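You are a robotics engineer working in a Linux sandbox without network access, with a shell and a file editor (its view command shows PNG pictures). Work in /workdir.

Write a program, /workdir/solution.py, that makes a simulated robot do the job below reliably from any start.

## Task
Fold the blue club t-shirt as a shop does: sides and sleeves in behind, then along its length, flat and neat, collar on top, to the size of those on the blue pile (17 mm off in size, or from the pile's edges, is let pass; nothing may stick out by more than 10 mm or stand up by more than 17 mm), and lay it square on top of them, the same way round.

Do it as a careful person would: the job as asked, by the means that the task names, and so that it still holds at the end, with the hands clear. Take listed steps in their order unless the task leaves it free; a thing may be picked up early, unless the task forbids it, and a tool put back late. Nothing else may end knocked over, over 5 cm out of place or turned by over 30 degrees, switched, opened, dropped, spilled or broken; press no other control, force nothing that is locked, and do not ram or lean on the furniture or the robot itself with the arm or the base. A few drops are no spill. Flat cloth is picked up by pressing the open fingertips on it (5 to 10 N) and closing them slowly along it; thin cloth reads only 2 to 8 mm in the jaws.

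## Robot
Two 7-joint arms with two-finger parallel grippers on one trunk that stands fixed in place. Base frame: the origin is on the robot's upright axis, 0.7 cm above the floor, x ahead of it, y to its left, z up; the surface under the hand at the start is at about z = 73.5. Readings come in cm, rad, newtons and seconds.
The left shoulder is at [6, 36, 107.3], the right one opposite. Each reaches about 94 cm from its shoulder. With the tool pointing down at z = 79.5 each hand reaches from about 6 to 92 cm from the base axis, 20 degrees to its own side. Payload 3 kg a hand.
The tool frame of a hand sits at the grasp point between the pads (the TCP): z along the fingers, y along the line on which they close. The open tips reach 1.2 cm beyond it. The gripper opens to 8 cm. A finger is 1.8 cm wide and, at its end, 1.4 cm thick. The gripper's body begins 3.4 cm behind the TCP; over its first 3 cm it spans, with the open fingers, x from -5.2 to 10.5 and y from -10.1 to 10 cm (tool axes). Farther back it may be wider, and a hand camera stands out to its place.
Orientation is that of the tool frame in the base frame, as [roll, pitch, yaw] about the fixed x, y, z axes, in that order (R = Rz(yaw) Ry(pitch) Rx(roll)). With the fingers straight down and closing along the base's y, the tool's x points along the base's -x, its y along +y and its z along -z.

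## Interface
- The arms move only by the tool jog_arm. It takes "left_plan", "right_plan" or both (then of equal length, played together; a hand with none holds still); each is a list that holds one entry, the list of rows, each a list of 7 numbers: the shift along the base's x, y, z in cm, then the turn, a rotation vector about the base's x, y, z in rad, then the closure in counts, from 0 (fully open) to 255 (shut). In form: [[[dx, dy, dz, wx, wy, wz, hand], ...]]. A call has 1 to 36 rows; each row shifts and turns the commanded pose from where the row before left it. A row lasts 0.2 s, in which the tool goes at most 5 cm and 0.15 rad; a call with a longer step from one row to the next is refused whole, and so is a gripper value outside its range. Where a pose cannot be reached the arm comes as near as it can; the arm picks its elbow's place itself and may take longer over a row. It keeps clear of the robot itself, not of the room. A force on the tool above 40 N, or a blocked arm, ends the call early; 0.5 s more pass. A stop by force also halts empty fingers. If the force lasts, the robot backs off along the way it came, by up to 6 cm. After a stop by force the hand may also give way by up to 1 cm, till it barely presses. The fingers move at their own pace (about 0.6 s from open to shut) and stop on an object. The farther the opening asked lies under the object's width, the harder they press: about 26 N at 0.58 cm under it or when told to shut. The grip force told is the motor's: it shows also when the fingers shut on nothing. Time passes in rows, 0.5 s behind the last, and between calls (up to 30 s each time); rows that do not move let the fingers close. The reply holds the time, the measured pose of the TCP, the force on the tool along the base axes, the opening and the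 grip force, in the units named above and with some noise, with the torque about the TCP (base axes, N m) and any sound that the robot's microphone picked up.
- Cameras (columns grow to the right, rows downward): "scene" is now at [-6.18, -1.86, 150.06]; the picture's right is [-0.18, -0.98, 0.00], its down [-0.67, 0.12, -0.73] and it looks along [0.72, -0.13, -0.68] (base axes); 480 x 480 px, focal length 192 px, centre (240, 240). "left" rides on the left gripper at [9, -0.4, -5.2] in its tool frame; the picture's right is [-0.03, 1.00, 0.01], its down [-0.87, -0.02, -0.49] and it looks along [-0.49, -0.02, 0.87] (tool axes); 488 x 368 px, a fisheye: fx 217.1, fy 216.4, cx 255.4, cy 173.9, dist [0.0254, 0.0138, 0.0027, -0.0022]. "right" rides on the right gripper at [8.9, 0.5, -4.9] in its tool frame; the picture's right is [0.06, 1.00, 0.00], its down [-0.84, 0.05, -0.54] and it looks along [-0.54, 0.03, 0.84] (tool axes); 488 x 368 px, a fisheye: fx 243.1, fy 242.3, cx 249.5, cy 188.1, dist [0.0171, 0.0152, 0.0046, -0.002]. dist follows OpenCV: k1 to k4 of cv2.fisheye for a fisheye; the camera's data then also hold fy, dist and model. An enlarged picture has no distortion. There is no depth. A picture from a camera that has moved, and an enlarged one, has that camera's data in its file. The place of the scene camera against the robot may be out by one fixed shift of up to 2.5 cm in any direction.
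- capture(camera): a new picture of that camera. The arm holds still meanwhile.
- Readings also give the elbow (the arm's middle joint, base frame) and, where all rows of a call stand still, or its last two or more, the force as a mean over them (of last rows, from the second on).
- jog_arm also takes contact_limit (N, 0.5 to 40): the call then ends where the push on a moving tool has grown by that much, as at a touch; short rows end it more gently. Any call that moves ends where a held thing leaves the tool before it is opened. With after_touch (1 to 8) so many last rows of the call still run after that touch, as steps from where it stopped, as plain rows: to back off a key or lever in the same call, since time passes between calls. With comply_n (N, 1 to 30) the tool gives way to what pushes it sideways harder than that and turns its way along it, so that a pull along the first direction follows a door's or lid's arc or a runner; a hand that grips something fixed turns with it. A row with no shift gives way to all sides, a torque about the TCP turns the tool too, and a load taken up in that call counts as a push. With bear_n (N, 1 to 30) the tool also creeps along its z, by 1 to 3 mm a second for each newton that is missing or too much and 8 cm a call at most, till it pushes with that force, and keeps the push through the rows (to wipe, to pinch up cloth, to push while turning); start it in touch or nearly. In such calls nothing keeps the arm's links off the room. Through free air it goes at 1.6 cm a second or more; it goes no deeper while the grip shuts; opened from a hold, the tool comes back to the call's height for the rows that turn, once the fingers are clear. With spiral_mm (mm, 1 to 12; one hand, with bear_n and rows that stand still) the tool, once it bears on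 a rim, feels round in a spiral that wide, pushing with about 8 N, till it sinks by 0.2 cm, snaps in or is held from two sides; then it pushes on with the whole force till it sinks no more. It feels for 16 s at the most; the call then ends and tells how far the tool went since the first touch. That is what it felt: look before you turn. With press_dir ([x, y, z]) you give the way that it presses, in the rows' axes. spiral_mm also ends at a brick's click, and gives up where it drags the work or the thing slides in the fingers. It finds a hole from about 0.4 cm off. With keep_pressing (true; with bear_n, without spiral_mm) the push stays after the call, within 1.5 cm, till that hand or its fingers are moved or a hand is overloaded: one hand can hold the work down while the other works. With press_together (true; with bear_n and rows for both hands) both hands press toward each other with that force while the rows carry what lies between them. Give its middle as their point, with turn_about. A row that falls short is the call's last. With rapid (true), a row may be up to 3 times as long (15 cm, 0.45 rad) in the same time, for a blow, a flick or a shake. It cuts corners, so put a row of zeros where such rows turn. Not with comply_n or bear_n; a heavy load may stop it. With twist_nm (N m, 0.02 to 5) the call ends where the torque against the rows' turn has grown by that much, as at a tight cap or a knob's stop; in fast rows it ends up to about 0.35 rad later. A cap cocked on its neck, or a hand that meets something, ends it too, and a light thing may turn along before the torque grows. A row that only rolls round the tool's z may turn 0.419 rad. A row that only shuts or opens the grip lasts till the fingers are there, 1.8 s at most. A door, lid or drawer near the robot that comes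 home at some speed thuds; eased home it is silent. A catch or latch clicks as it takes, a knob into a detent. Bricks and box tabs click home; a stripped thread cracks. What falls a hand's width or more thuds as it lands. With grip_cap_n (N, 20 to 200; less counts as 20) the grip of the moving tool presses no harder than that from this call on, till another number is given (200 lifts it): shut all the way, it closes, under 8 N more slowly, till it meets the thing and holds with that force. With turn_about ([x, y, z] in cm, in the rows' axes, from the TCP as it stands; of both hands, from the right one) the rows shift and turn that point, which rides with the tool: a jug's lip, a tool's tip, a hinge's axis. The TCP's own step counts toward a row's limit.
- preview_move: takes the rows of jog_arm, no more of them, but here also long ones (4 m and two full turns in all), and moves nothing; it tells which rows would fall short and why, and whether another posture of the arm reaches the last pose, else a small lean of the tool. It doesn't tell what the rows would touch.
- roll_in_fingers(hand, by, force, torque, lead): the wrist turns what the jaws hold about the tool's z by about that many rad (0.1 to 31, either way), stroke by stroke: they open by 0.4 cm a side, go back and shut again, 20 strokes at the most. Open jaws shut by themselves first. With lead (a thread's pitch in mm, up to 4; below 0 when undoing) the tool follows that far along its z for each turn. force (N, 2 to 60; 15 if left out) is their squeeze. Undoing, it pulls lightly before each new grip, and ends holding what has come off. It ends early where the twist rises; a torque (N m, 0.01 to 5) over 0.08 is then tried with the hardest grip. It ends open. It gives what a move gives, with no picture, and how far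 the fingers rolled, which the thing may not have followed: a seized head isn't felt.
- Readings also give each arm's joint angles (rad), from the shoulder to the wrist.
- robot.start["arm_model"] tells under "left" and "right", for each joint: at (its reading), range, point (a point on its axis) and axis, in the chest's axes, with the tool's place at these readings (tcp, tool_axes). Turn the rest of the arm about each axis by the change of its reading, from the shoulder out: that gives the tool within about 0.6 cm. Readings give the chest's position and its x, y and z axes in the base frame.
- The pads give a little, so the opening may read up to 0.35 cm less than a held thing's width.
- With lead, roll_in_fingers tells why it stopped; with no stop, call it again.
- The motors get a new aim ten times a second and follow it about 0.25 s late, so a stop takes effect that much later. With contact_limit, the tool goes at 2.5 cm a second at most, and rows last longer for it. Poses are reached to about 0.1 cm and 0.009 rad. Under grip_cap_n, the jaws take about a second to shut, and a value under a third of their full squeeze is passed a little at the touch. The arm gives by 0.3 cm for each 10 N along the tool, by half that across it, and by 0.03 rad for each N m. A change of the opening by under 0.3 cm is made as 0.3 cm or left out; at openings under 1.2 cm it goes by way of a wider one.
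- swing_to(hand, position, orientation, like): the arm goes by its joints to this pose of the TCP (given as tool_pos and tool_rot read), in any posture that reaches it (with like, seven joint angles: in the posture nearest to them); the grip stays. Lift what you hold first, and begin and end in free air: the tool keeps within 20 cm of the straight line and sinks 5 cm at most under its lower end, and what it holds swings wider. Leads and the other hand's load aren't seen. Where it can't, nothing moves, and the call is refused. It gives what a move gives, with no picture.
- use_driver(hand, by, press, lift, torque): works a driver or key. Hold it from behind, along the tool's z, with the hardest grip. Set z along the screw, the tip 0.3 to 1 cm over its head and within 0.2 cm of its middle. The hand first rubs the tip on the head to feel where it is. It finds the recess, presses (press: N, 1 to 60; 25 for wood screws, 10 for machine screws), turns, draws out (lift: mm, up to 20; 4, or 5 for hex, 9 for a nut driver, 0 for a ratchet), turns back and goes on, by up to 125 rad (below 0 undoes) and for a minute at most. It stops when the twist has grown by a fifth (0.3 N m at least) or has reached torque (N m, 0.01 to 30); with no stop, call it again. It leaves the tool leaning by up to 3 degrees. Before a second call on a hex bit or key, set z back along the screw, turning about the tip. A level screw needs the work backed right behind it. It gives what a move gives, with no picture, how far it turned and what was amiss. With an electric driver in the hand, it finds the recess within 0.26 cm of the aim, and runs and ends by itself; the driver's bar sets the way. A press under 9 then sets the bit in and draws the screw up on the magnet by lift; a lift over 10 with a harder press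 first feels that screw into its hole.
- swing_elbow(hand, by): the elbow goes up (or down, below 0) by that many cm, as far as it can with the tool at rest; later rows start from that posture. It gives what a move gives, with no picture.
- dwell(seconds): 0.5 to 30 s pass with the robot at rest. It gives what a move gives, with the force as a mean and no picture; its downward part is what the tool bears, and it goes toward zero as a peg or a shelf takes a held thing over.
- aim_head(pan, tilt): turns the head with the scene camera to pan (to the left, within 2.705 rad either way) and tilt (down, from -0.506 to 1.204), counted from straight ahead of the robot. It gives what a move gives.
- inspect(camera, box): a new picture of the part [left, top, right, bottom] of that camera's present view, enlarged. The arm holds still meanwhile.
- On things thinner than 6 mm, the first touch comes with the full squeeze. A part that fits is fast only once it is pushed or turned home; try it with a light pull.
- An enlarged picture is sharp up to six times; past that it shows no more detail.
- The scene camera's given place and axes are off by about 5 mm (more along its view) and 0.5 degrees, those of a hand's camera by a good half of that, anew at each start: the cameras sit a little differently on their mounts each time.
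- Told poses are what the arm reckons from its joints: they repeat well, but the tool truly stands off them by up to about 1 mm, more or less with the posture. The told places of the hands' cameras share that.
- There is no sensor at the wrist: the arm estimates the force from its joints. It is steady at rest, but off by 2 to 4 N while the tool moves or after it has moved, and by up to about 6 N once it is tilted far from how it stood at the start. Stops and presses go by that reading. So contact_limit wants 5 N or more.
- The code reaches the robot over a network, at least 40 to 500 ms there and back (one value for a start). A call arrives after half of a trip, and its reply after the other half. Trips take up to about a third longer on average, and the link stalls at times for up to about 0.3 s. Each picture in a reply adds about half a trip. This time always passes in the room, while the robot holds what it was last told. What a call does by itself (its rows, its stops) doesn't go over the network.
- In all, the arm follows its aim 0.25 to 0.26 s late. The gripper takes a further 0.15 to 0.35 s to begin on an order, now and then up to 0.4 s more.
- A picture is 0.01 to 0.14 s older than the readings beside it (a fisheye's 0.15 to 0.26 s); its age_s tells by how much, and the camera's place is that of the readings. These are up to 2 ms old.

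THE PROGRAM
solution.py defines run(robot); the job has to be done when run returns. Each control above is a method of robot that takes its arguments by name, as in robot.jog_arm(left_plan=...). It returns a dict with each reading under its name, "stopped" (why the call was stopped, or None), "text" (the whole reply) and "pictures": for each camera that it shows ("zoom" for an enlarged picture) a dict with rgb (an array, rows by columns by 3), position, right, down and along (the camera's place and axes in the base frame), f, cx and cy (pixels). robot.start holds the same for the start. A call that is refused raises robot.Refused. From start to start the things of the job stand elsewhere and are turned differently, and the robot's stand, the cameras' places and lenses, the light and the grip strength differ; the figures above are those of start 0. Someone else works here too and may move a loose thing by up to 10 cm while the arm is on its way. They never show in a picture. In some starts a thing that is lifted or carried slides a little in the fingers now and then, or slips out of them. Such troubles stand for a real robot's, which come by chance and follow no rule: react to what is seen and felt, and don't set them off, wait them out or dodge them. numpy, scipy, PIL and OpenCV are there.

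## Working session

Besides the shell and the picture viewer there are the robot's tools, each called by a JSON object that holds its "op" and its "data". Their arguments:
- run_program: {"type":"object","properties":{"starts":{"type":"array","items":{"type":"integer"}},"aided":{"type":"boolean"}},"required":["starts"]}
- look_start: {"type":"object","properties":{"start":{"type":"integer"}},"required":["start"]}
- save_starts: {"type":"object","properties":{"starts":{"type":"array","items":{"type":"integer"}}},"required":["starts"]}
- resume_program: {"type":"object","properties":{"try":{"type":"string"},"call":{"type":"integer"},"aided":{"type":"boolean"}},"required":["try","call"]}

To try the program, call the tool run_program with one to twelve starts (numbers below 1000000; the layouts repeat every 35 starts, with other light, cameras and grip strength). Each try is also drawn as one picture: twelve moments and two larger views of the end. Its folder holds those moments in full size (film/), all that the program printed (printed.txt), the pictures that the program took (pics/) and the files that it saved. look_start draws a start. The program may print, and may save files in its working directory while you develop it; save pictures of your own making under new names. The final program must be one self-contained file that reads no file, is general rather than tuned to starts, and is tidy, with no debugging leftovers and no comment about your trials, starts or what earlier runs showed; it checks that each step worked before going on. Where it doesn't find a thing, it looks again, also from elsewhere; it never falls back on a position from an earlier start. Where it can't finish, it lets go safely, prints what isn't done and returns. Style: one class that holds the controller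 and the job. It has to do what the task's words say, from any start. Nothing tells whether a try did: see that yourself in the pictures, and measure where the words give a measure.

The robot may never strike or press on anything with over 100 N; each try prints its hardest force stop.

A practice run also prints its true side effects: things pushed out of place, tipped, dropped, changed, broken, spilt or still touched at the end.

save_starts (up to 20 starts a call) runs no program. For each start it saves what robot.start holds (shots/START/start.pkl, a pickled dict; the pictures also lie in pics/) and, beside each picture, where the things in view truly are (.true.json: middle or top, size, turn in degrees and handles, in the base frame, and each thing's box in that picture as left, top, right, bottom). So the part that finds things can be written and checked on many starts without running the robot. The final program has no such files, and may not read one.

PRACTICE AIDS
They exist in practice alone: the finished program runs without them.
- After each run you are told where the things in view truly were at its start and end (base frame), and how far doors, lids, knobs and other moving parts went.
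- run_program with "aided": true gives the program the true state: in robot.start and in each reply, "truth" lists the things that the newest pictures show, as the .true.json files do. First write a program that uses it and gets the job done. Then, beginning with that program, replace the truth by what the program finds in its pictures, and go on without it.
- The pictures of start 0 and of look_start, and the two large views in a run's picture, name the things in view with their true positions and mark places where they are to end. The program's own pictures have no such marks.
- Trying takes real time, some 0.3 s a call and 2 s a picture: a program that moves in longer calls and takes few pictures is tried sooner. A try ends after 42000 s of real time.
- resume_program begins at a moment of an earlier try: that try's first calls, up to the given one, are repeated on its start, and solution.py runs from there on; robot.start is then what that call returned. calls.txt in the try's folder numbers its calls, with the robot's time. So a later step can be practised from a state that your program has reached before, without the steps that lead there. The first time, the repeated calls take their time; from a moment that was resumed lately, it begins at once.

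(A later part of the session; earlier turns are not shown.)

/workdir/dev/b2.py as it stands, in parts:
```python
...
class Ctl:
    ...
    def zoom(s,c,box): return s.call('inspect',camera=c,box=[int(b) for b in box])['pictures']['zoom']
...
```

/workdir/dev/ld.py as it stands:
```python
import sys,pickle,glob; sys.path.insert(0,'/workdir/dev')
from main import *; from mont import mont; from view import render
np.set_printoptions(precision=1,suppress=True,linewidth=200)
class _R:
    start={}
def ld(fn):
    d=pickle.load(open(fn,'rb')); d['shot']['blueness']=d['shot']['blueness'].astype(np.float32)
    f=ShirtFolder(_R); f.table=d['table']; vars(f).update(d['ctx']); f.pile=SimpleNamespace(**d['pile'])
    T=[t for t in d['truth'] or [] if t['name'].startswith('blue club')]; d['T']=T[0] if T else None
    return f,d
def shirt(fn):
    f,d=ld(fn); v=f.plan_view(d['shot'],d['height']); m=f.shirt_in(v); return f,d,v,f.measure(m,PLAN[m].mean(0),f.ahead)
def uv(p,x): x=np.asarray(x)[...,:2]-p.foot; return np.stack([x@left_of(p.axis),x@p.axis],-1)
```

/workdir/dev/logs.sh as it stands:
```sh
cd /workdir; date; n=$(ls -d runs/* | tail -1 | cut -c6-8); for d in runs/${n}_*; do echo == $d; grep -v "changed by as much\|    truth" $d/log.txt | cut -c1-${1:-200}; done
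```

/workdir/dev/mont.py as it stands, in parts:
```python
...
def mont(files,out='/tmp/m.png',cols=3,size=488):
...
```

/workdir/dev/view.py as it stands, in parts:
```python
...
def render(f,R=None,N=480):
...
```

{"op": "run_program", "data": {"starts": [0,2,3,6,17,19], "aided": true}}

```text
start 0: the program ran to its end; ended at 357 s after 156 calls; force stops 0; side effects: none; picture: runs/021_start0/film.png
truly, at the start (base frame, cm): blue club t-shirt middle [64.9, -3.9, 76.1], its own corners (two of the hem, then the upper outer ends) [[66.6, -4.9, 73.6], [64.1, 1.3, 73.6], [62.5, 5.2, 74.0], [70.4, -12.2, 73.6]], the middle of its top edge [66.6, 7.4, 73.6], 24% lying open; folded club t-shirt middle [67.0, -35.3, 76.5]; red spare spool middle [56.7, 46.0, 75.4], turned -76.0 degrees; blue washer tub middle [45.9, 48.4, 75.5], turned -52.0 degrees; folded club t-shirt middle [67.6, -35.9, 74.5]; pink leader spool middle [64.5, 49.7, 75.4], turned -142.0 degrees; orange bearing carton middle [48.3, 54.2, 75.6], turned -121.0 degrees; purple wax stick middle [63.4, 57.4, 76.3], turned -141.0 degrees; yellow grease jar middle [55.5, 59.2, 75.5], turned -88.0 degrees
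truly, at the end (base frame, cm): blue club t-shirt middle [66.7, -39.3, 78.5], its own corners (two of the hem, then the upper outer ends) [[64.0, -25.9, 78.5], [71.9, -27.5, 78.8], [66.2, -41.6, 78.0], [72.7, -39.2, 78.7]], the middle of its top edge [65.9, -29.7, 79.1], 28% lying open; folded club t-shirt middle [67.0, -35.3, 76.3]; blue washer tub middle [45.9, 48.4, 75.5], turned -52.0 degrees; red spare spool middle [56.7, 46.0, 75.4], turned -76.0 degrees; folded club t-shirt middle [67.6, -35.9, 74.4]; orange bearing carton middle [48.3, 54.2, 75.6], turned -121.0 degrees; pink leader spool middle [64.5, 49.7, 75.4], turned -142.0 degrees; yellow grease jar middle [55.5, 59.2, 75.5], turned -88.0 degrees; purple wax stick middle [63.4, 57.4, 76.3], turned -141.0 degrees; amber oil dropper middle [69.9, 57.5, 77.7], turned -110.0 degrees; white swab tube middle [75.9, 58.5, 77.1], turned -51.0 degrees; green cleaner bottle middle [81.6, 49.6, 78.1], turned -148.0 degrees

start 2: the program ran to its end; ended at 670 s after 323 calls; force stops 0; side effects: none; picture: runs/021_start2/film.png
truly, at the start (base frame, cm): blue club t-shirt middle [74.8, -7.4, 75.8], its own corners (two of the hem, then the upper outer ends) [[76.5, -8.2, 73.3], [73.5, -2.3, 73.3], [71.5, 1.5, 73.7], [80.9, -15.2, 73.3]], the middle of its top edge [75.5, 4.0, 73.3], 24% lying open; blue washer tub middle [50.0, 39.2, 75.2], turned -37.0 degrees; pink leader spool middle [64.7, 36.6, 75.1], turned -119.0 degrees; red spare spool middle [58.8, 41.6, 75.1], turned -89.0 degrees; orange bearing carton middle [43.1, 41.8, 75.3], turned -74.0 degrees; green cleaner bottle middle [74.5, 39.9, 77.8], turned -65.0 degrees; purple wax stick middle [56.4, 48.9, 76.0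], turned -42.0 degrees; yellow grease jar middle [49.7, 49.8, 75.2], turned -79.0 degrees; amber oil dropper middle [61.8, 52.2, 77.4], turned -55.0 degrees
truly, at the end (base frame, cm): blue club t-shirt middle [80.0, 4.6, 74.6], its own corners (two of the hem, then the upper outer ends) [[85.6, -15.2, 74.0], [71.4, -13.1, 73.4], [70.0, 21.7, 73.5], [69.4, 5.2, 73.6]], the middle of its top edge [81.4, 21.3, 75.2], 43% lying open; folded club t-shirt middle [83.6, -38.5, 76.2]; folded club t-shirt middle [82.9, -38.9, 74.2]

start 3: the program ran to its end; ended at 389 s after 152 calls; force stops 0; side effects: none; picture: runs/021_start3/film.png
truly, at the start (base frame, cm): blue club t-shirt middle [47.4, 0.6, 77.7], its own corners (two of the hem, then the upper outer ends) [[49.2, 0.3, 75.2], [44.8, 5.3, 75.2], [41.9, 8.4, 75.6], [55.3, -5.3, 75.2]], the middle of its top edge [45.0, 11.9, 75.2], 24% lying open; folded club t-shirt middle [49.3, -30.5, 78.1]; folded club t-shirt middle [48.9, -31.3, 76.1]; green cleaner bottle middle [55.8, 49.5, 79.7], turned -118.0 degrees; pink leader spool middle [48.0, 48.7, 77.0], turned -127.0 degrees; white swab tube middle [52.8, 57.5, 78.7], turned -120.0 degrees; red spare spool middle [33.6, 47.4, 77.0], turned -41.0 degrees
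truly, at the end (base frame, cm): blue club t-shirt middle [44.9, -31.7, 79.8], its own corners (two of the hem, then the upper outer ends) [[56.5, -20.7, 81.6], [58.0, -31.6, 80.8], [42.5, -31.0, 78.8], [43.6, -34.8, 80.0]], the middle of its top edge [53.0, -29.1, 81.4], 28% lying open; folded club t-shirt middle [49.1, -30.6, 77.8]; red spare spool middle [33.6, 47.4, 77.0], turned -41.0 degrees; pink leader spool middle [48.0, 48.7, 77.0], turned -127.0 degrees; folded club t-shirt middle [48.9, -31.3, 76.0]; blue washer tub middle [30.3, 53.6, 77.1], turned -77.0 degrees; purple wax stick middle [40.5, 60.1, 77.9], turned -101.0 degrees; green cleaner bottle middle [55.8, 49.5, 79.7], turned -118.0 degrees; yellow grease jar middle [33.9, 59.6, 77.1], turned -74.0 degrees; white swab tube middle [52.8, 57.5, 78.7], turned -120.0 degrees; amber oil dropper middle [47.3, 63.0, 79.3], turned -73.0 degrees; orange bearing carton middle [27.0, 60.7, 77.2], turned -101.0 degrees

start 6: the program ran to its end; ended at 556 s after 224 calls; force stops 0; side effects: ck cleaner tipped; ck cleaner was pushed out of place; picture: runs/021_start6/film.png
truly, at the start (base frame, cm): blue club t-shirt middle [62.7, 4.8, 77.5], its own corners (two of the hem, then the upper outer ends) [[64.4, 3.9, 75.1], [61.6, 10.0, 75.1], [59.7, 13.7, 75.5], [68.6, -3.1, 75.1]], the middle of its top edge [63.7, 16.2, 75.1], 24% lying open; folded club t-shirt middle [65.0, -30.8, 78.0]; folded club t-shirt middle [64.2, -31.1, 75.9]; red spare spool middle [53.2, 49.0, 76.9], turned -84.0 degrees; blue washer tub middle [42.6, 49.3, 77.0], turned -135.0 degrees
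truly, at the end (base frame, cm): blue club t-shirt middle [62.3, -28.3, 79.9], its own corners (two of the hem, then the upper outer ends) [[76.0, -29.7, 82.3], [71.2, -37.6, 80.5], [63.3, -25.5, 80.0], [59.1, -33.3, 80.1]], the middle of its top edge [71.5, -32.1, 80.9], 28% lying open; blue washer tub middle [42.6, 49.3, 77.0], turned -135.0 degrees; red spare spool middle [53.2, 49.0, 76.9], turned -84.0 degrees; orange bearing carton middle [47.6, 58.0, 77.1], turned -104.0 degrees; yellow grease jar middle [53.9, 61.9, 77.0], turned -95.0 degrees; purple wax stick middle [60.3, 58.0, 77.8], turned -120.0 degrees; amber oil dropper middle [65.2, 56.8, 79.2], turned -97.0 degrees; pink leader spool middle [67.7, 49.4, 76.9], turned -141.0 degrees; white swab tube middle [71.0, 56.7, 78.6], turned -107.0 degrees; folded club t-shirt middle [65.0, -30.8, 77.8]; green cleaner bottle middle [73.6, 50.4, 76.7], turned -8.0 degrees; folded club t-shirt middle [64.2, -31.0, 75.9]

start 17: the program ran to its end; ended at 10 s after 6 calls; force stops 0; side effects: none; picture: runs/021_start17/film.png
truly, at the start (base frame, cm): blue club t-shirt middle [49.7, 25.7, 77.4], its own corners (two of the hem, then the upper outer ends) [[51.4, 25.0, 75.0], [48.2, 30.8, 75.0], [46.1, 34.4, 75.4], [56.1, 18.2, 74.9]], the middle of its top edge [49.9, 37.2, 75.0], 23% lying open; red spare spool middle [35.4, 61.5, 76.8], turned -88.0 degrees; pink leader spool middle [42.8, 62.6, 76.8], turned -70.0 degrees; folded club t-shirt middle [65.1, -20.3, 77.8]; folded club t-shirt middle [64.6, -20.9, 75.8]; blue washer tub middle [23.0, 62.3, 76.9], turned -37.0 degrees; amber oil dropper middle [42.6, 73.7, 79.1], turned -64.0 degrees
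truly, at the end (base frame, cm): blue club t-shirt middle [49.7, 25.7, 77.4], its own corners (two of the hem, then the upper outer ends) [[51.4, 25.0, 75.0], [48.2, 30.8, 75.0], [46.1, 34.4, 75.4], [56.1, 18.2, 74.9]], the middle of its top edge [49.9, 37.2, 75.0], 23% lying open; red spare spool middle [35.4, 61.5, 76.8], turned -88.0 degrees; blue washer tub middle [23.0, 62.3, 76.9], turned -37.0 degrees; pink leader spool middle [42.8, 62.6, 76.8], turned -70.0 degrees; orange bearing carton middle [22.3, 69.4, 77.0], turned -65.0 degrees; folded club t-shirt middle [65.1, -20.3, 77.8]; yellow grease jar middle [29.0, 74.9, 76.9], turned -44.0 degrees; folded club t-shirt middle [64.6, -20.9, 75.8]; amber oil dropper middle [42.6, 73.7, 79.1], turned -64.0 degrees; purple wax stick middle [36.0, 76.2, 77.7], turned -96.0 degrees; green cleaner bottle middle [57.4, 72.1, 79.5], turned -60.0 degrees

start 19: the program ran to its end; ended at 457 s after 188 calls; force stops 0; side effects: none; picture: runs/021_start19/film.png
truly, at the start (base frame, cm): blue club t-shirt middle [50.5, -0.9, 76.6], its own corners (two of the hem, then the upper outer ends) [[52.1, -2.0, 74.1], [50.1, 4.4, 74.1], [48.8, 8.4, 74.5], [55.3, -9.6, 74.1]], the middle of its top edge [53.0, 10.3, 74.1], 24% lying open; folded club t-shirt middle [52.8, -42.1, 77.0]; folded club t-shirt middle [52.0, -41.9, 75.0]; pink leader spool middle [49.5, 43.6, 75.9], turned -112.0 degrees; green cleaner bottle middle [65.6, 42.5, 78.6], turned -50.0 degrees; blue washer tub middle [35.9, 40.3, 76.0], turned -125.0 degrees; red spare spool middle [42.3, 44.0, 75.9], turned -99.0 degrees; amber oil dropper middle [56.7, 47.0, 78.2], turned -106.0 degrees
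truly, at the end (base frame, cm): blue club t-shirt middle [58.6, 0.1, 74.7], its own corners (two of the hem, then the upper outer ends) [[36.5, 1.8, 75.8], [37.1, 6.5, 75.7], [68.8, -3.8, 76.4], [68.7, 2.4, 74.7]], the middle of its top edge [77.6, -4.5, 74.2], 52% lying open; blue washer tub middle [35.9, 40.3, 76.0], turned -125.0 degrees; red spare spool middle [42.3, 44.0, 75.9], turned -99.0 degrees; pink leader spool middle [49.5, 43.6, 75.9], turned -112.0 degrees; orange bearing carton middle [33.5, 49.7, 76.1], turned -66.0 degrees; amber oil dropper middle [56.7, 47.0, 78.2], turned -106.0 degrees; folded club t-shirt middle [52.8, -42.1, 77.0]; folded club t-shirt middle [52.0, -41.9, 75.0]; purple wax stick middle [49.9, 51.2, 76.8], turned -76.0 degrees; yellow grease jar middle [43.3, 53.5, 76.0], turned -145.0 degrees; white swab tube middle [60.4, 52.0, 77.6], turned -140.0 degrees
```

```bash
cd /workdir && sh dev/logs.sh 150 | grep -v "^    pinch\|^draw_out\|^lay_hanging\|^survey"
```

```text
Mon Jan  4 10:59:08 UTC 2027
== runs/021_start0
    table 73.54 yaw -2.0 near 41.2 mat 40.5 wall -60.8 origin [42.9  6.1] pile c[ 67.2 -35.7] a84.7 L22.3 W18.5 h3.69 e[ 66.3 -37.1] ea84.7
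    look 18 c[64.  -3.6] a8.8 L18.8 W22.2 area 364 flat/sl 0 0 0 open 0.24 top 7.3
    fit 0.45 axis 97 crease 2 hem 0 sleeves 0
pick n18 t28 real24 right
    look 35 c[70.9  4.1] a-0.3 L26.5 W28.4 area 830 flat/sl 0 1 0 open 0.53 top 4.5
    fit 0.86 axis -134 crease 4 hem 1 sleeves 2
    look 46 c[65.7  3.7] a-0.3 L26.3 W31.6 area 872 flat/sl 0 0 0 open 0.57 top 4.7
    fit 0.83 axis 1 crease 8 hem 2 sleeves 1
lay_by_hem n46 t96 real508
    look 58 c[61.8  6.1] a-3.2 L42.9 W32.1 area 1449 flat/sl 0 0 1 open 0.93 top 2.5
    fit 0.93 axis -3 crease 24 hem 2 sleeves 1
lay_by_shoulders n58 t131 real644
    look 69 c[66.2  5. ] a-0.1 L44.5 W32.2 area 1435 flat/sl 1 0 0 open 0.91 top 2.5
    fit 0.92 axis -2 crease 24 hem 2 sleeves 1
unroll_sleeve n69 t160 real817
    slide 76 [0.3 9.6]
    look 79 c[65.7 13.7] a-2.8 L43.9 W32.5 area 1485 flat/sl 1 0 1 open 0.95 top 2.1
    fit 0.93 axis -5 crease 22 hem 2 sleeves 1
unroll_sleeve n79 t188 real902
    slide 86 [-0.3 -9.7]
    look 89 c[64.9  5.1] a-0.1 L44.0 W32.4 area 1524 flat/sl 1 0 1 open 0.98 top 2.8
    fit 0.95 axis -1 crease 24 hem 2 sleeves 2
unroll_sleeve n89 t208 real958
    slide 96 [0.3 9.5]
    look 99 c[64.6 13.8] a-2.7 L44.2 W32.5 area 1540 flat/sl 1 1 1 open 0.99 top 2.1
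    fit 0.95 axis -2 crease 24 hem 2 sleeves 2
fold_side n99 t234 real1034 right
    look 111 c[64.8 17.3] a-0.9 L44.3 W24.4 area 1117 flat/sl 0 1 1 open 0.72 top 2.4
fold_side n111 t264 real1143 left
    look 123 c[64.8 15. ] a0.1 L44.3 W19.0 area 835 flat/sl 0 1 1 open 0.54 top 3.9
fold_length n123 t293 real1220
carry_to_pile n133 t313 real1323
      > 135 swing_elbow left hand out of reach, approached as far as the arm can: row 1
    pile 136 c[ 67.2 -35.5] a84.7 L22.2 W18.5 h3.69 e[ 66.3 -37. ] ea84.7
    look 138 c[69.1 15.8] a-0.7 L24.1 W19.4 area 451 flat/sl 0 0 0 open 0.31 top 3.7
pat_flat n147 t340 real1549
check_stack n152 t354 real1624
Not done: the shirt does not lie front up on the pile.
end n154 t356 real1628
== runs/021_start17
      > 6 jog_arm left hand out of reach, approached as far as the arm can: row 9 (row 9: joint 2, 4 at its end (1 is at the shoulder); short by 1.8 c
Not done: a pose was out of reach.
end n6 t10 real7
== runs/021_start19
    table 74.03 yaw -7.5 near 24.4 mat 38.5 wall -63.8 origin [35.6  2.5] pile c[ 53.5 -42.1] a-58.8 L22.1 W18.3 h3.68 e[ 53.4 -40.4] ea-59.2
    look 16 c[49.8  0. ] a5.3 L18.8 W22.4 area 363 flat/sl 0 0 0 open 0.24 top 7.3
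    fit 0.45 axis 91 crease 2 hem 0 sleeves 0
pick n16 t28 real23 right
    look 33 c[63.3 -2.5] a-5.5 L26.7 W31.7 area 845 flat/sl 0 0 0 open 0.53 top 4.9
    fit 0.89 axis -139 crease 4 hem 1 sleeves 2
    look 44 c[58.7 -1.7] a-2.9 L26.9 W32.6 area 931 flat/sl 0 0 0 open 0.6 top 5.2
    fit 0.86 axis -1 crease 8 hem 2 sleeves 2
lay_by_hem n44 t95 real498
    look 56 c[59.  -0.3] a-8.0 L44.5 W32.3 area 1477 flat/sl 1 0 0 open 0.95 top 3.0
    fit 0.94 axis -7 crease 24 hem 2 sleeves 2
unroll_sleeve n56 t134 real640
    slide 63 [1.2 9.3]
    look 66 c[59.6  8.2] a-9.6 L44.4 W32.5 area 1516 flat/sl 0 0 1 open 0.97 top 1.9
    fit 0.94 axis -7 crease 24 hem 2 sleeves 2
lay_by_shoulders n66 t161 real693
    look 77 c[58.7 -0.5] a-6.3 L44.5 W32.6 area 1456 flat/sl 1 0 0 open 0.93 top 2.8
    fit 0.93 axis -7 crease 24 hem 2 sleeves 0
unroll_sleeve n77 t192 real898
    slide 84 [1.2 9.2]
    look 87 c[59.2  7.9] a-9.0 L43.9 W33.0 area 1503 flat/sl 1 0 1 open 0.97 top 2.2
    fit 0.93 axis -8 crease 24 hem 2 sleeves 2
unroll_sleeve n87 t220 real952
    slide 94 [-1.3 -9.6]
    look 97 c[57.8 -0.7] a-6.8 L43.9 W33.0 area 1548 flat/sl 1 0 1 open 1.0 top 2.3
    fit 0.94 axis -5 crease 24 hem 2 sleeves 2
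unroll_sleeve n97 t241 real1017
    slide 104 [1.3 9.6]
    look 107 c[58.6  8.1] a-9.3 L44.0 W33.0 area 1548 flat/sl 0 0 1 open 1.0 top 1.4
    fit 0.93 axis -7 crease 24 hem 2 sleeves 2
lay_by_shoulders n107 t267 real1067
    look 118 c[59.5 -0.5] a-7.6 L44.7 W32.5 area 1469 flat/sl 1 0 0 open 0.94 top 2.6
    fit 0.93 axis -7 crease 24 hem 2 sleeves 0
unroll_sleeve n118 t296 real1190
    slide 125 [1.2 9.4]
    look 128 c[60.1  8.1] a-9.8 L44.2 W33.1 area 1513 flat/sl 1 0 1 open 0.98 top 2.0
    fit 0.93 axis -11 crease 22 hem 2 sleeves 0
unroll_sleeve n128 t324 real1248
    slide 135 [-1.3 -9.8]
    look 138 c[58.9 -1. ] a-7.5 L44.1 W33.1 area 1562 flat/sl 1 1 1 open 1.0 top 1.8
    fit 0.94 axis -7 crease 24 hem 2 sleeves 2
fold_side n138 t345 real1292 right
      > 150 swing_elbow left hand out of reach, approached as far as the arm can: row 1
    look 151 c[59.   2.1] a-7.5 L44.1 W24.4 area 1114 flat/sl 0 1 0 open 0.72 top 2.7
fold_side n151 t378 real1436 left
      > 158 jog_arm stopped in row 14 (left hand): the arm was blocked (arm near the other arm); the commanded pose is now the measured one
The side fold is tried again: the arm was stopped: stopped in row 14 (left hand): the arm was blocked (arm near the other arm); the commanded pose is 
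      > 164 swing_elbow right hand out of reach, approached as far as the arm can: row 1
      > 165 swing_elbow left hand out of reach, approached as far as the arm can: row 1
    look 166 c[58.8  2.5] a-7.5 L44.1 W24.6 area 1128 flat/sl 0 1 0 open 0.74 top 2.7
fold_side n166 t413 real1538 left
      > 178 swing_elbow left hand out of reach, approached as far as the arm can: row 1
    look 181 c[58.   0.6] a-8.6 L44.2 W18.8 area 804 flat/sl 0 1 1 open 0.52 top 2.7
fold_length n181 t447 real1661
      > 185 jog_arm stopped in row 3 (left hand): the arm was blocked (arm near the other arm); the commanded pose is now the measured one
    MISS {'left': 0.21, 'right': 0.23}
Starting over: the arm was stopped: stopped in row 3 (left hand): the arm was blocked (arm near the other arm); the commanded pose is now the measured
let_go n186 t456 real1667
STOP let_go
end n186 t456 real1667
== runs/021_start2
    table 73.28 yaw 12.2 near 46.5 mat 16.0 wall -92.0 origin [49.9 -3.9] pile c[ 83.8 -38.5] a-16.1 L21.7 W17.9 h4.26 e[ 82.6 -37.3] ea-16.1
    look 18 c[74.  -7.2] a14.0 L18.7 W21.9 area 360 flat/sl 0 0 0 open 0.24 top 7.2
    fit 0.45 axis 111 crease 0 hem 0 sleeves 0
pick n18 t31 real25 right
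    look 35 c[76.  -0.6] a19.3 L33.8 W32.0 area 1109 flat/sl 0 0 0 open 0.7 top 3.5
    fit 0.89 axis 24 crease 12 hem 2 sleeves 2
lay_by_hem n35 t69 real342
    look 47 c[65.9 -0.9] a10.3 L37.5 W32.5 area 1228 flat/sl 0 0 0 open 0.8 top 2.9
    fit 0.84 axis 15 crease 14 hem 2 sleeves 1
pick n47 t104 real517 left
    look 64 c[79.1  6.6] a-40.4 L34.5 W29.6 area 883 flat/sl 0 0 0 open 0.55 top 4.2
    fit 0.86 axis 108 crease 4 hem 2 sleeves 1
pick n64 t146 real710 right
    look 83 c[80.9  5.4] a-2.0 L17.9 W36.4 area 616 flat/sl 0 0 0 open 0.41 top 5.3
    fit 0.75 axis -78 crease 0 hem 0 sleeves 0
pick n83 t192 real1024 left
    MISS {'left': 0.0, 'right': 3.29}
Spreading goes on after a setback: the pinch caught no cloth.
    look 95 c[80.9  5.2] a-0.1 L17.7 W36.3 area 613 flat/sl 0 0 0 open 0.41 top 5.3
    fit 0.75 axis -78 crease 0 hem 0 sleeves 0
pick n95 t216 real1073 left
    MISS {'left': 0.0, 'right': 3.29}
Spreading goes on after a setback: the pinch caught no cloth.
    look 107 c[80.   3.1] a16.0 L17.9 W36.8 area 613 flat/sl 0 0 0 open 0.41 top 5.3
    fit 0.76 axis -78 crease 0 hem 0 sleeves 0
pick n107 t239 real1120 left
    MISS {'left': 0.0, 'right': 3.29}
Spreading goes on after a setback: the pinch caught no cloth.
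    look 119 c[80.4  2.3] a31.9 L17.9 W37.1 area 615 flat/sl 0 0 0 open 0.42 top 5.3
    fit 0.76 axis -78 crease 0 hem 0 sleeves 0
pick n119 t264 real1175 left
    MISS {'left': 0.0, 'right': 3.29}
Spreading goes on after a setback: the pinch caught no cloth.
    look 131 c[80.6  5.3] a-0.1 L18.0 W36.4 area 615 flat/sl 0 0 0 open 0.42 top 5.3
    fit 0.76 axis -78 crease 0 hem 0 sleeves 0
pick n131 t287 real1223 left
    MISS {'left': 0.0, 'right': 3.29}
Spreading goes on after a setback: the pinch caught no cloth.
    look 143 c[79.4  3.2] a73.2 L21.2 W29.9 area 617 flat/sl 0 0 0 open 0.42 top 5.3
    fit 0.76 axis -78 crease 0 hem 0 sleeves 0
pick n143 t311 real1267 left
    MISS {'left': 0.0, 'right': 3.29}
Spreading goes on after a setback: the pinch caught no cloth.
    look 155 c[80.3  5.3] a3.3 L18.1 W36.6 area 619 flat/sl 0 0 0 open 0.42 top 5.3
    fit 0.75 axis -78 crease 0 hem 0 sleeves 0
pick n155 t336 real1326 left
    MISS {'left': 0.0, 'right': 3.29}
Spreading goes on after a setback: the pinch caught no cloth.
    look 167 c[79.6  2.7] a68.0 L20.5 W30.4 area 623 flat/sl 0 0 0 open 0.42 top 5.3
    fit 0.76 axis -78 crease 0 hem 0 sleeves 0
pick n167 t359 real1390 left
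    MISS {'left': 0.0, 'right': 3.29}
Spreading goes on after a setback: the pinch caught no cloth.
    look 179 c[79.6  2.7] a67.4 L20.7 W30.2 area 622 flat/sl 0 0 0 open 0.42 top 5.3
    fit 0.75 axis -78 crease 0 hem 0 sleeves 0
pick n179 t387 real1473 left
    MISS {'left': 0.0, 'right': 3.29}
Spreading goes on after a setback: the pinch caught no cloth.
    look 191 c[81.2  1.6] a85.3 L29.0 W22.6 area 625 flat/sl 0 0 0 open 0.42 top 5.3
    fit 0.76 axis -78 crease 0 hem 0 sleeves 0
pick n191 t411 real1524 left
    MISS {'left': 0.0, 'right': 3.29}
Spreading goes on after a setback: the pinch caught no cloth.
    look 203 c[79.6  2.5] a67.4 L20.4 W30.2 area 626 flat/sl 0 0 0 open 0.42 top 5.3
    fit 0.75 axis -78 crease 0 hem 0 sleeves 0
pick n203 t434 real1575 left
    MISS {'left': 0.03, 'right': 3.29}
Spreading goes on after a setback: the pinch caught no cloth.
    look 215 c[81.  2.] a86.2 L29.7 W22.5 area 626 flat/sl 0 0 0 open 0.42 top 5.3
    fit 0.76 axis -78 crease 0 hem 0 sleeves 0
pick n215 t460 real1648 left
    MISS {'left': 0.0, 'right': 3.29}
Spreading goes on after a setback: the pinch caught no cloth.
    look 227 c[81.1  2.7] a86.8 L31.9 W21.7 area 629 flat/sl 0 1 0 open 0.42 top 5.3
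    fit 0.75 axis -78 crease 0 hem 0 sleeves 0
pick n227 t484 real1693 left
    MISS {'left': 0.0, 'right': 3.29}
Spreading goes on after a setback: the pinch caught no cloth.
    look 239 c[80.9  2.3] a87.4 L31.9 W21.8 area 631 flat/sl 0 1 0 open 0.43 top 5.3
    fit 0.76 axis -78 crease 0 hem 0 sleeves 0
pick n239 t507 real1742 left
    MISS {'left': 0.0, 'right': 3.29}
Spreading goes on after a setback: the pinch caught no cloth.
    look 251 c[80.8  1.6] a84.9 L29.7 W22.7 area 629 flat/sl 0 0 0 open 0.43 top 5.3
    fit 0.76 axis -78 crease 0 hem 0 sleeves 0
pick n251 t531 real1789 left
    MISS {'left': 0.0, 'right': 3.29}
Spreading goes on after a setback: the pinch caught no cloth.
    look 263 c[79.7  2.2] a78.5 L22.8 W29.2 area 630 flat/sl 0 0 0 open 0.43 top 5.3
    fit 0.76 axis -78 crease 0 hem 0 sleeves 0
pick n263 t555 real1831 left
    MISS {'left': 0.0, 'right': 3.29}
Spreading goes on after a setback: the pinch caught no cloth.
    look 275 c[80.   4.9] a6.4 L18.1 W37.0 area 630 flat/sl 0 0 0 open 0.42 top 5.3
    fit 0.76 axis -75 crease 2 hem 0 sleeves 0
pick n275 t578 real1871 left
    MISS {'left': 0.0, 'right': 3.29}
Spreading goes on after a setback: the pinch caught no cloth.
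    look 287 c[80.2  5. ] a3.9 L17.8 W36.9 area 629 flat/sl 0 0 0 open 0.42 top 5.3
    fit 0.76 axis -78 crease 2 hem 0 sleeves 0
pick n287 t602 real1914 left
    MISS {'left': 0.0, 'right': 3.29}
Spreading goes on after a setback: the pinch caught no cloth.
    look 299 c[80.1  5. ] a4.8 L17.8 W37.0 area 628 flat/sl 0 0 0 open 0.42 top 5.3
    fit 0.76 axis -75 crease 2 hem 0 sleeves 0
pick n299 t627 real1958 left
    MISS {'left': 0.0, 'right': 3.29}
Spreading goes on after a setback: the pinch caught no cloth.
    look 311 c[80.4  1. ] a83.1 L25.9 W24.8 area 631 flat/sl 0 0 0 open 0.43 top 5.3
    fit 0.76 axis -78 crease 2 hem 0 sleeves 0
pick n311 t651 real2005 left
    MISS {'left': 0.0, 'right': 3.29}
Spreading goes on after a setback: the pinch caught no cloth.
Starting over: the shirt could not be spread out.
let_go n321 t670 real2046
STOP let_go
end n321 t670 real2046
== runs/021_start3
    table 75.14 yaw 1.8 near 25.0 mat 40.0 wall -61.2 origin [34.7 10. ] pile c[ 49.7 -30.5] a18.9 L21.7 W18.0 h3.25 e[ 48.1 -30.3] ea18.6
      > 16 swing_elbow left hand out of reach, approached as far as the arm can: row 1
    look 19 c[49.4 -0.2] a-33.7 L23.5 W17.2 area 347 flat/sl 0 0 0 open 0.24 top 7.3
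    fit 0.43 axis -77 crease 2 hem 0 sleeves 0
pick n19 t36 real26 right
    look 36 c[61.4  9.9] a7.3 L33.0 W31.2 area 1032 flat/sl 0 0 0 open 0.68 top 3.9
    fit 0.89 axis 14 crease 10 hem 2 sleeves 1
lay_by_hem n36 t83 real369
    look 50 c[57.   9.9] a-1.4 L42.8 W30.2 area 1303 flat/sl 0 0 0 open 0.87 top 3.3
    fit 0.90 axis -3 crease 20 hem 2 sleeves 1
lay_by_shoulders n50 t123 real526
    MISS {'left': 0.21, 'right': 0.0}
Spreading goes on after a setback: the pinch caught no cloth.
    look 61 c[57.2  9.7] a-2.3 L42.7 W30.2 area 1305 flat/sl 0 0 0 open 0.87 top 2.9
    fit 0.90 axis -3 crease 20 hem 2 sleeves 1
lay_by_shoulders n61 t148 real597
    look 72 c[56.4 10.5] a1.8 L43.1 W31.6 area 1349 flat/sl 1 0 0 open 0.9 top 3.2
    fit 0.91 axis 3 crease 24 hem 2 sleeves 0
unroll_sleeve n72 t181 real743
    slide 79 [-0.3  9.7]
    look 82 c[55.7 19.1] a-0.5 L42.9 W32.0 area 1423 flat/sl 1 0 1 open 0.95 top 2.6
    fit 0.94 axis -1 crease 24 hem 2 sleeves 1
unroll_sleeve n82 t212 real851
    slide 89 [ 0.3 -9.5]
    look 92 c[55.6 10.3] a1.0 L42.8 W32.2 area 1451 flat/sl 1 1 1 open 0.98 top 1.8
    fit 0.95 axis 1 crease 24 hem 2 sleeves 2
fold_side n92 t235 real914 right
      > 104 swing_elbow left hand out of reach, approached as far as the arm can: row 1
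    look 105 c[55.3 13.3] a3.3 L42.7 W24.8 area 1083 flat/sl 0 1 0 open 0.74 top 3.4
fold_side n105 t271 real1047 left
      > 117 swing_elbow left hand out of reach, approached as far as the arm can: row 1
    look 118 c[55.1 10.7] a2.8 L43.1 W18.8 area 799 flat/sl 0 1 1 open 0.54 top 3.3
fold_length n118 t305 real1139
carry_to_pile n128 t327 real1241
      > 130 swing_elbow left hand out of reach, approached as far as the arm can: row 1
    pile 131 c[ 49.8 -30.5] a18.5 L21.7 W18.2 h3.25 e[ 48.1 -30.3] ea18.5
    look 133 c[69.  11.1] a2.5 L24.0 W18.8 area 421 flat/sl 0 0 0 open 0.3 top 4.3
pat_flat n142 t365 real1567
check_stack n147 t382 real1651
      > 149 swing_elbow right hand out of reach, approached as far as the arm can: row 1
Not done: the shirt does not lie front up on the pile.
end n150 t387 real1656
== runs/021_start6
    table 75.03 yaw -6.2 near 33.5 mat 46.0 wall -54.8 origin [36.7 13.7] pile c[ 65.  -30.7] a-31.2 L22.0 W18.3 h3.57 e[ 64.2 -29.2] ea-31.2
    look 18 c[63.3  4.9] a-31.7 L21.8 W20.7 area 360 flat/sl 0 0 0 open 0.24 top 7.3
    fit 0.45 axis 101 crease 2 hem 0 sleeves 0
pick n18 t30 real24 right
    look 35 c[62.3  8.8] a0.3 L32.2 W31.8 area 1046 flat/sl 0 0 0 open 0.67 top 3.8
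    fit 0.89 axis 6 crease 10 hem 2 sleeves 1
lay_by_hem n35 t77 real366
    look 49 c[58.5  9.9] a-11.9 L43.2 W32.1 area 1418 flat/sl 0 0 0 open 0.91 top 3.4
    fit 0.93 axis -13 crease 24 hem 2 sleeves 2
lay_by_shoulders n49 t112 real508
    look 60 c[59.9 10.6] a-6.9 L43.7 W32.0 area 1423 flat/sl 1 0 0 open 0.92 top 3.1
    fit 0.93 axis -7 crease 24 hem 2 sleeves 1
unroll_sleeve n60 t144 real652
      > 66 jog_arm right hand out of reach, approached as far as the arm can: row 8 (row 8: the arm is stretched; short by 0.7 cm and 0.0 rad)
Spreading goes on after a setback: a pose was out of reach.
    look 73 c[59.5 17.4] a-3.8 L43.6 W30.5 area 1410 flat/sl 0 1 1 open 0.93 top 3.0
    fit 0.94 axis -9 crease 22 hem 2 sleeves 2
lay_by_shoulders n73 t175 real722
    look 84 c[57.1 11.8] a-11.1 L43.7 W32.2 area 1390 flat/sl 0 0 0 open 0.91 top 3.0
    fit 0.91 axis -11 crease 24 hem 2 sleeves 0
lay_by_shoulders n84 t211 real956
    look 95 c[60.2 11.1] a-5.8 L43.7 W32.5 area 1418 flat/sl 1 0 0 open 0.91 top 2.6
    fit 0.92 axis -5 crease 24 hem 2 sleeves 1
unroll_sleeve n95 t244 real1106
      > 101 jog_arm right hand out of reach, approached as far as the arm can: row 8 (row 8: the arm is stretched; short by 1.2 cm and 0.0 rad)
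Spreading goes on after a setback: a pose was out of reach.
    look 106 c[61.1 19.3] a-0.9 L43.5 W30.8 area 1407 flat/sl 0 0 1 open 0.92 top 2.9
    fit 0.94 axis -5 crease 24 hem 2 sleeves 1
lay_by_shoulders n106 t275 real1181
    MISS {'left': 0.45, 'right': 0.0}
Spreading goes on after a setback: the pinch caught no cloth.
    look 117 c[61.4 19.6] a-2.3 L43.7 W31.7 area 1432 flat/sl 1 0 1 open 0.93 top 2.2
    fit 0.94 axis -5 crease 24 hem 2 sleeves 1
unroll_sleeve n117 t300 real1253
    slide 124 [ -1.2 -10.5]
    look 127 c[59.6 10.1] a-2.2 L43.5 W33.0 area 1521 flat/sl 1 0 1 open 0.99 top 2.1
    fit 0.94 axis -1 crease 24 hem 2 sleeves 1
unroll_sleeve n127 t323 real1313
    slide 134 [1.1 9.9]
    look 137 c[60.3 18.8] a-4.7 L43.5 W32.9 area 1494 flat/sl 0 0 1 open 1.0 top 1.4
    fit 0.93 axis -7 crease 24 hem 2 sleeves 2
lay_by_shoulders n137 t352 real1383
    MISS {'left': 0.4, 'right': 0.0}
Spreading goes on after a setback: the pinch caught no cloth.
    look 148 c[60.4 19.1] a-4.2 L43.7 W32.7 area 1497 flat/sl 1 0 1 open 1.0 top 1.4
    fit 0.94 axis -5 crease 22 hem 2 sleeves 2
unroll_sleeve n148 t377 real1471
    slide 155 [-1.1 -9.7]
    look 158 c[59.2 10.1] a-3.1 L43.6 W33.0 area 1544 flat/sl 1 1 1 open 1.0 top 1.4
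    fit 0.94 axis -1 crease 24 hem 2 sleeves 2
fold_side n158 t400 real1525 right
      > 170 swing_elbow left hand out of reach, approached as far as the arm can: row 1
    look 173 c[59. 13.] a-3.0 L43.5 W24.8 area 1129 flat/sl 0 1 0 open 0.74 top 2.4
fold_side n173 t437 real1674 left
      > 185 swing_elbow left hand out of reach, approached as far as the arm can: row 1
      > 188 swing_elbow left hand out of reach, approached as far as the arm can: row 1
    look 189 c[58.8 10.4] a-2.7 L43.8 W17.8 area 775 flat/sl 0 1 1 open 0.51 top 3.0
fold_length n189 t470 real1760
carry_to_pile n199 t491 real1844
      > 201 swing_elbow left hand out of reach, approached as far as the arm can: row 1
    pile 202 c[ 65.1 -30.6] a-31.4 L22.0 W18.4 h3.57 e[ 64.2 -29.2] ea-31.2
    look 204 c[69.8  9.2] a-2.3 L24.3 W18.8 area 425 flat/sl 0 0 0 open 0.29 top 3.5
pat_flat n213 t529 real2093
      > 215 swing_elbow right hand out of reach, approached as far as the arm can: row 1
check_stack n219 t546 real2162
    -> c[ 65.1 -29.7] a-28.5 L21.2 W18.5 h5.97 e[ 61.8 -26.1] ea-28.0
The shirt lies folded on the pile.
end n222 t555 real2168
```

```bash
cd /workdir
python3 - <<'EOF'
exec(open('dev/ld.py').read())
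ims=[]
for k in (0,3,6):
    fs=sorted(glob.glob(f'runs/021_start{k}/v*.pkl')); fs=[f for f in fs if 'pile' not in f][-5:]
    ims+=[render(f,26 if i<3 else 17) for i,f in enumerate(fs)]+[cv2.imread(sorted(glob.glob(f'runs/021_start{k}/pics/*zoom.png'))[-1])]
mont(ims,cols=6,size=320)
EOF
```

```text
(no output)
```

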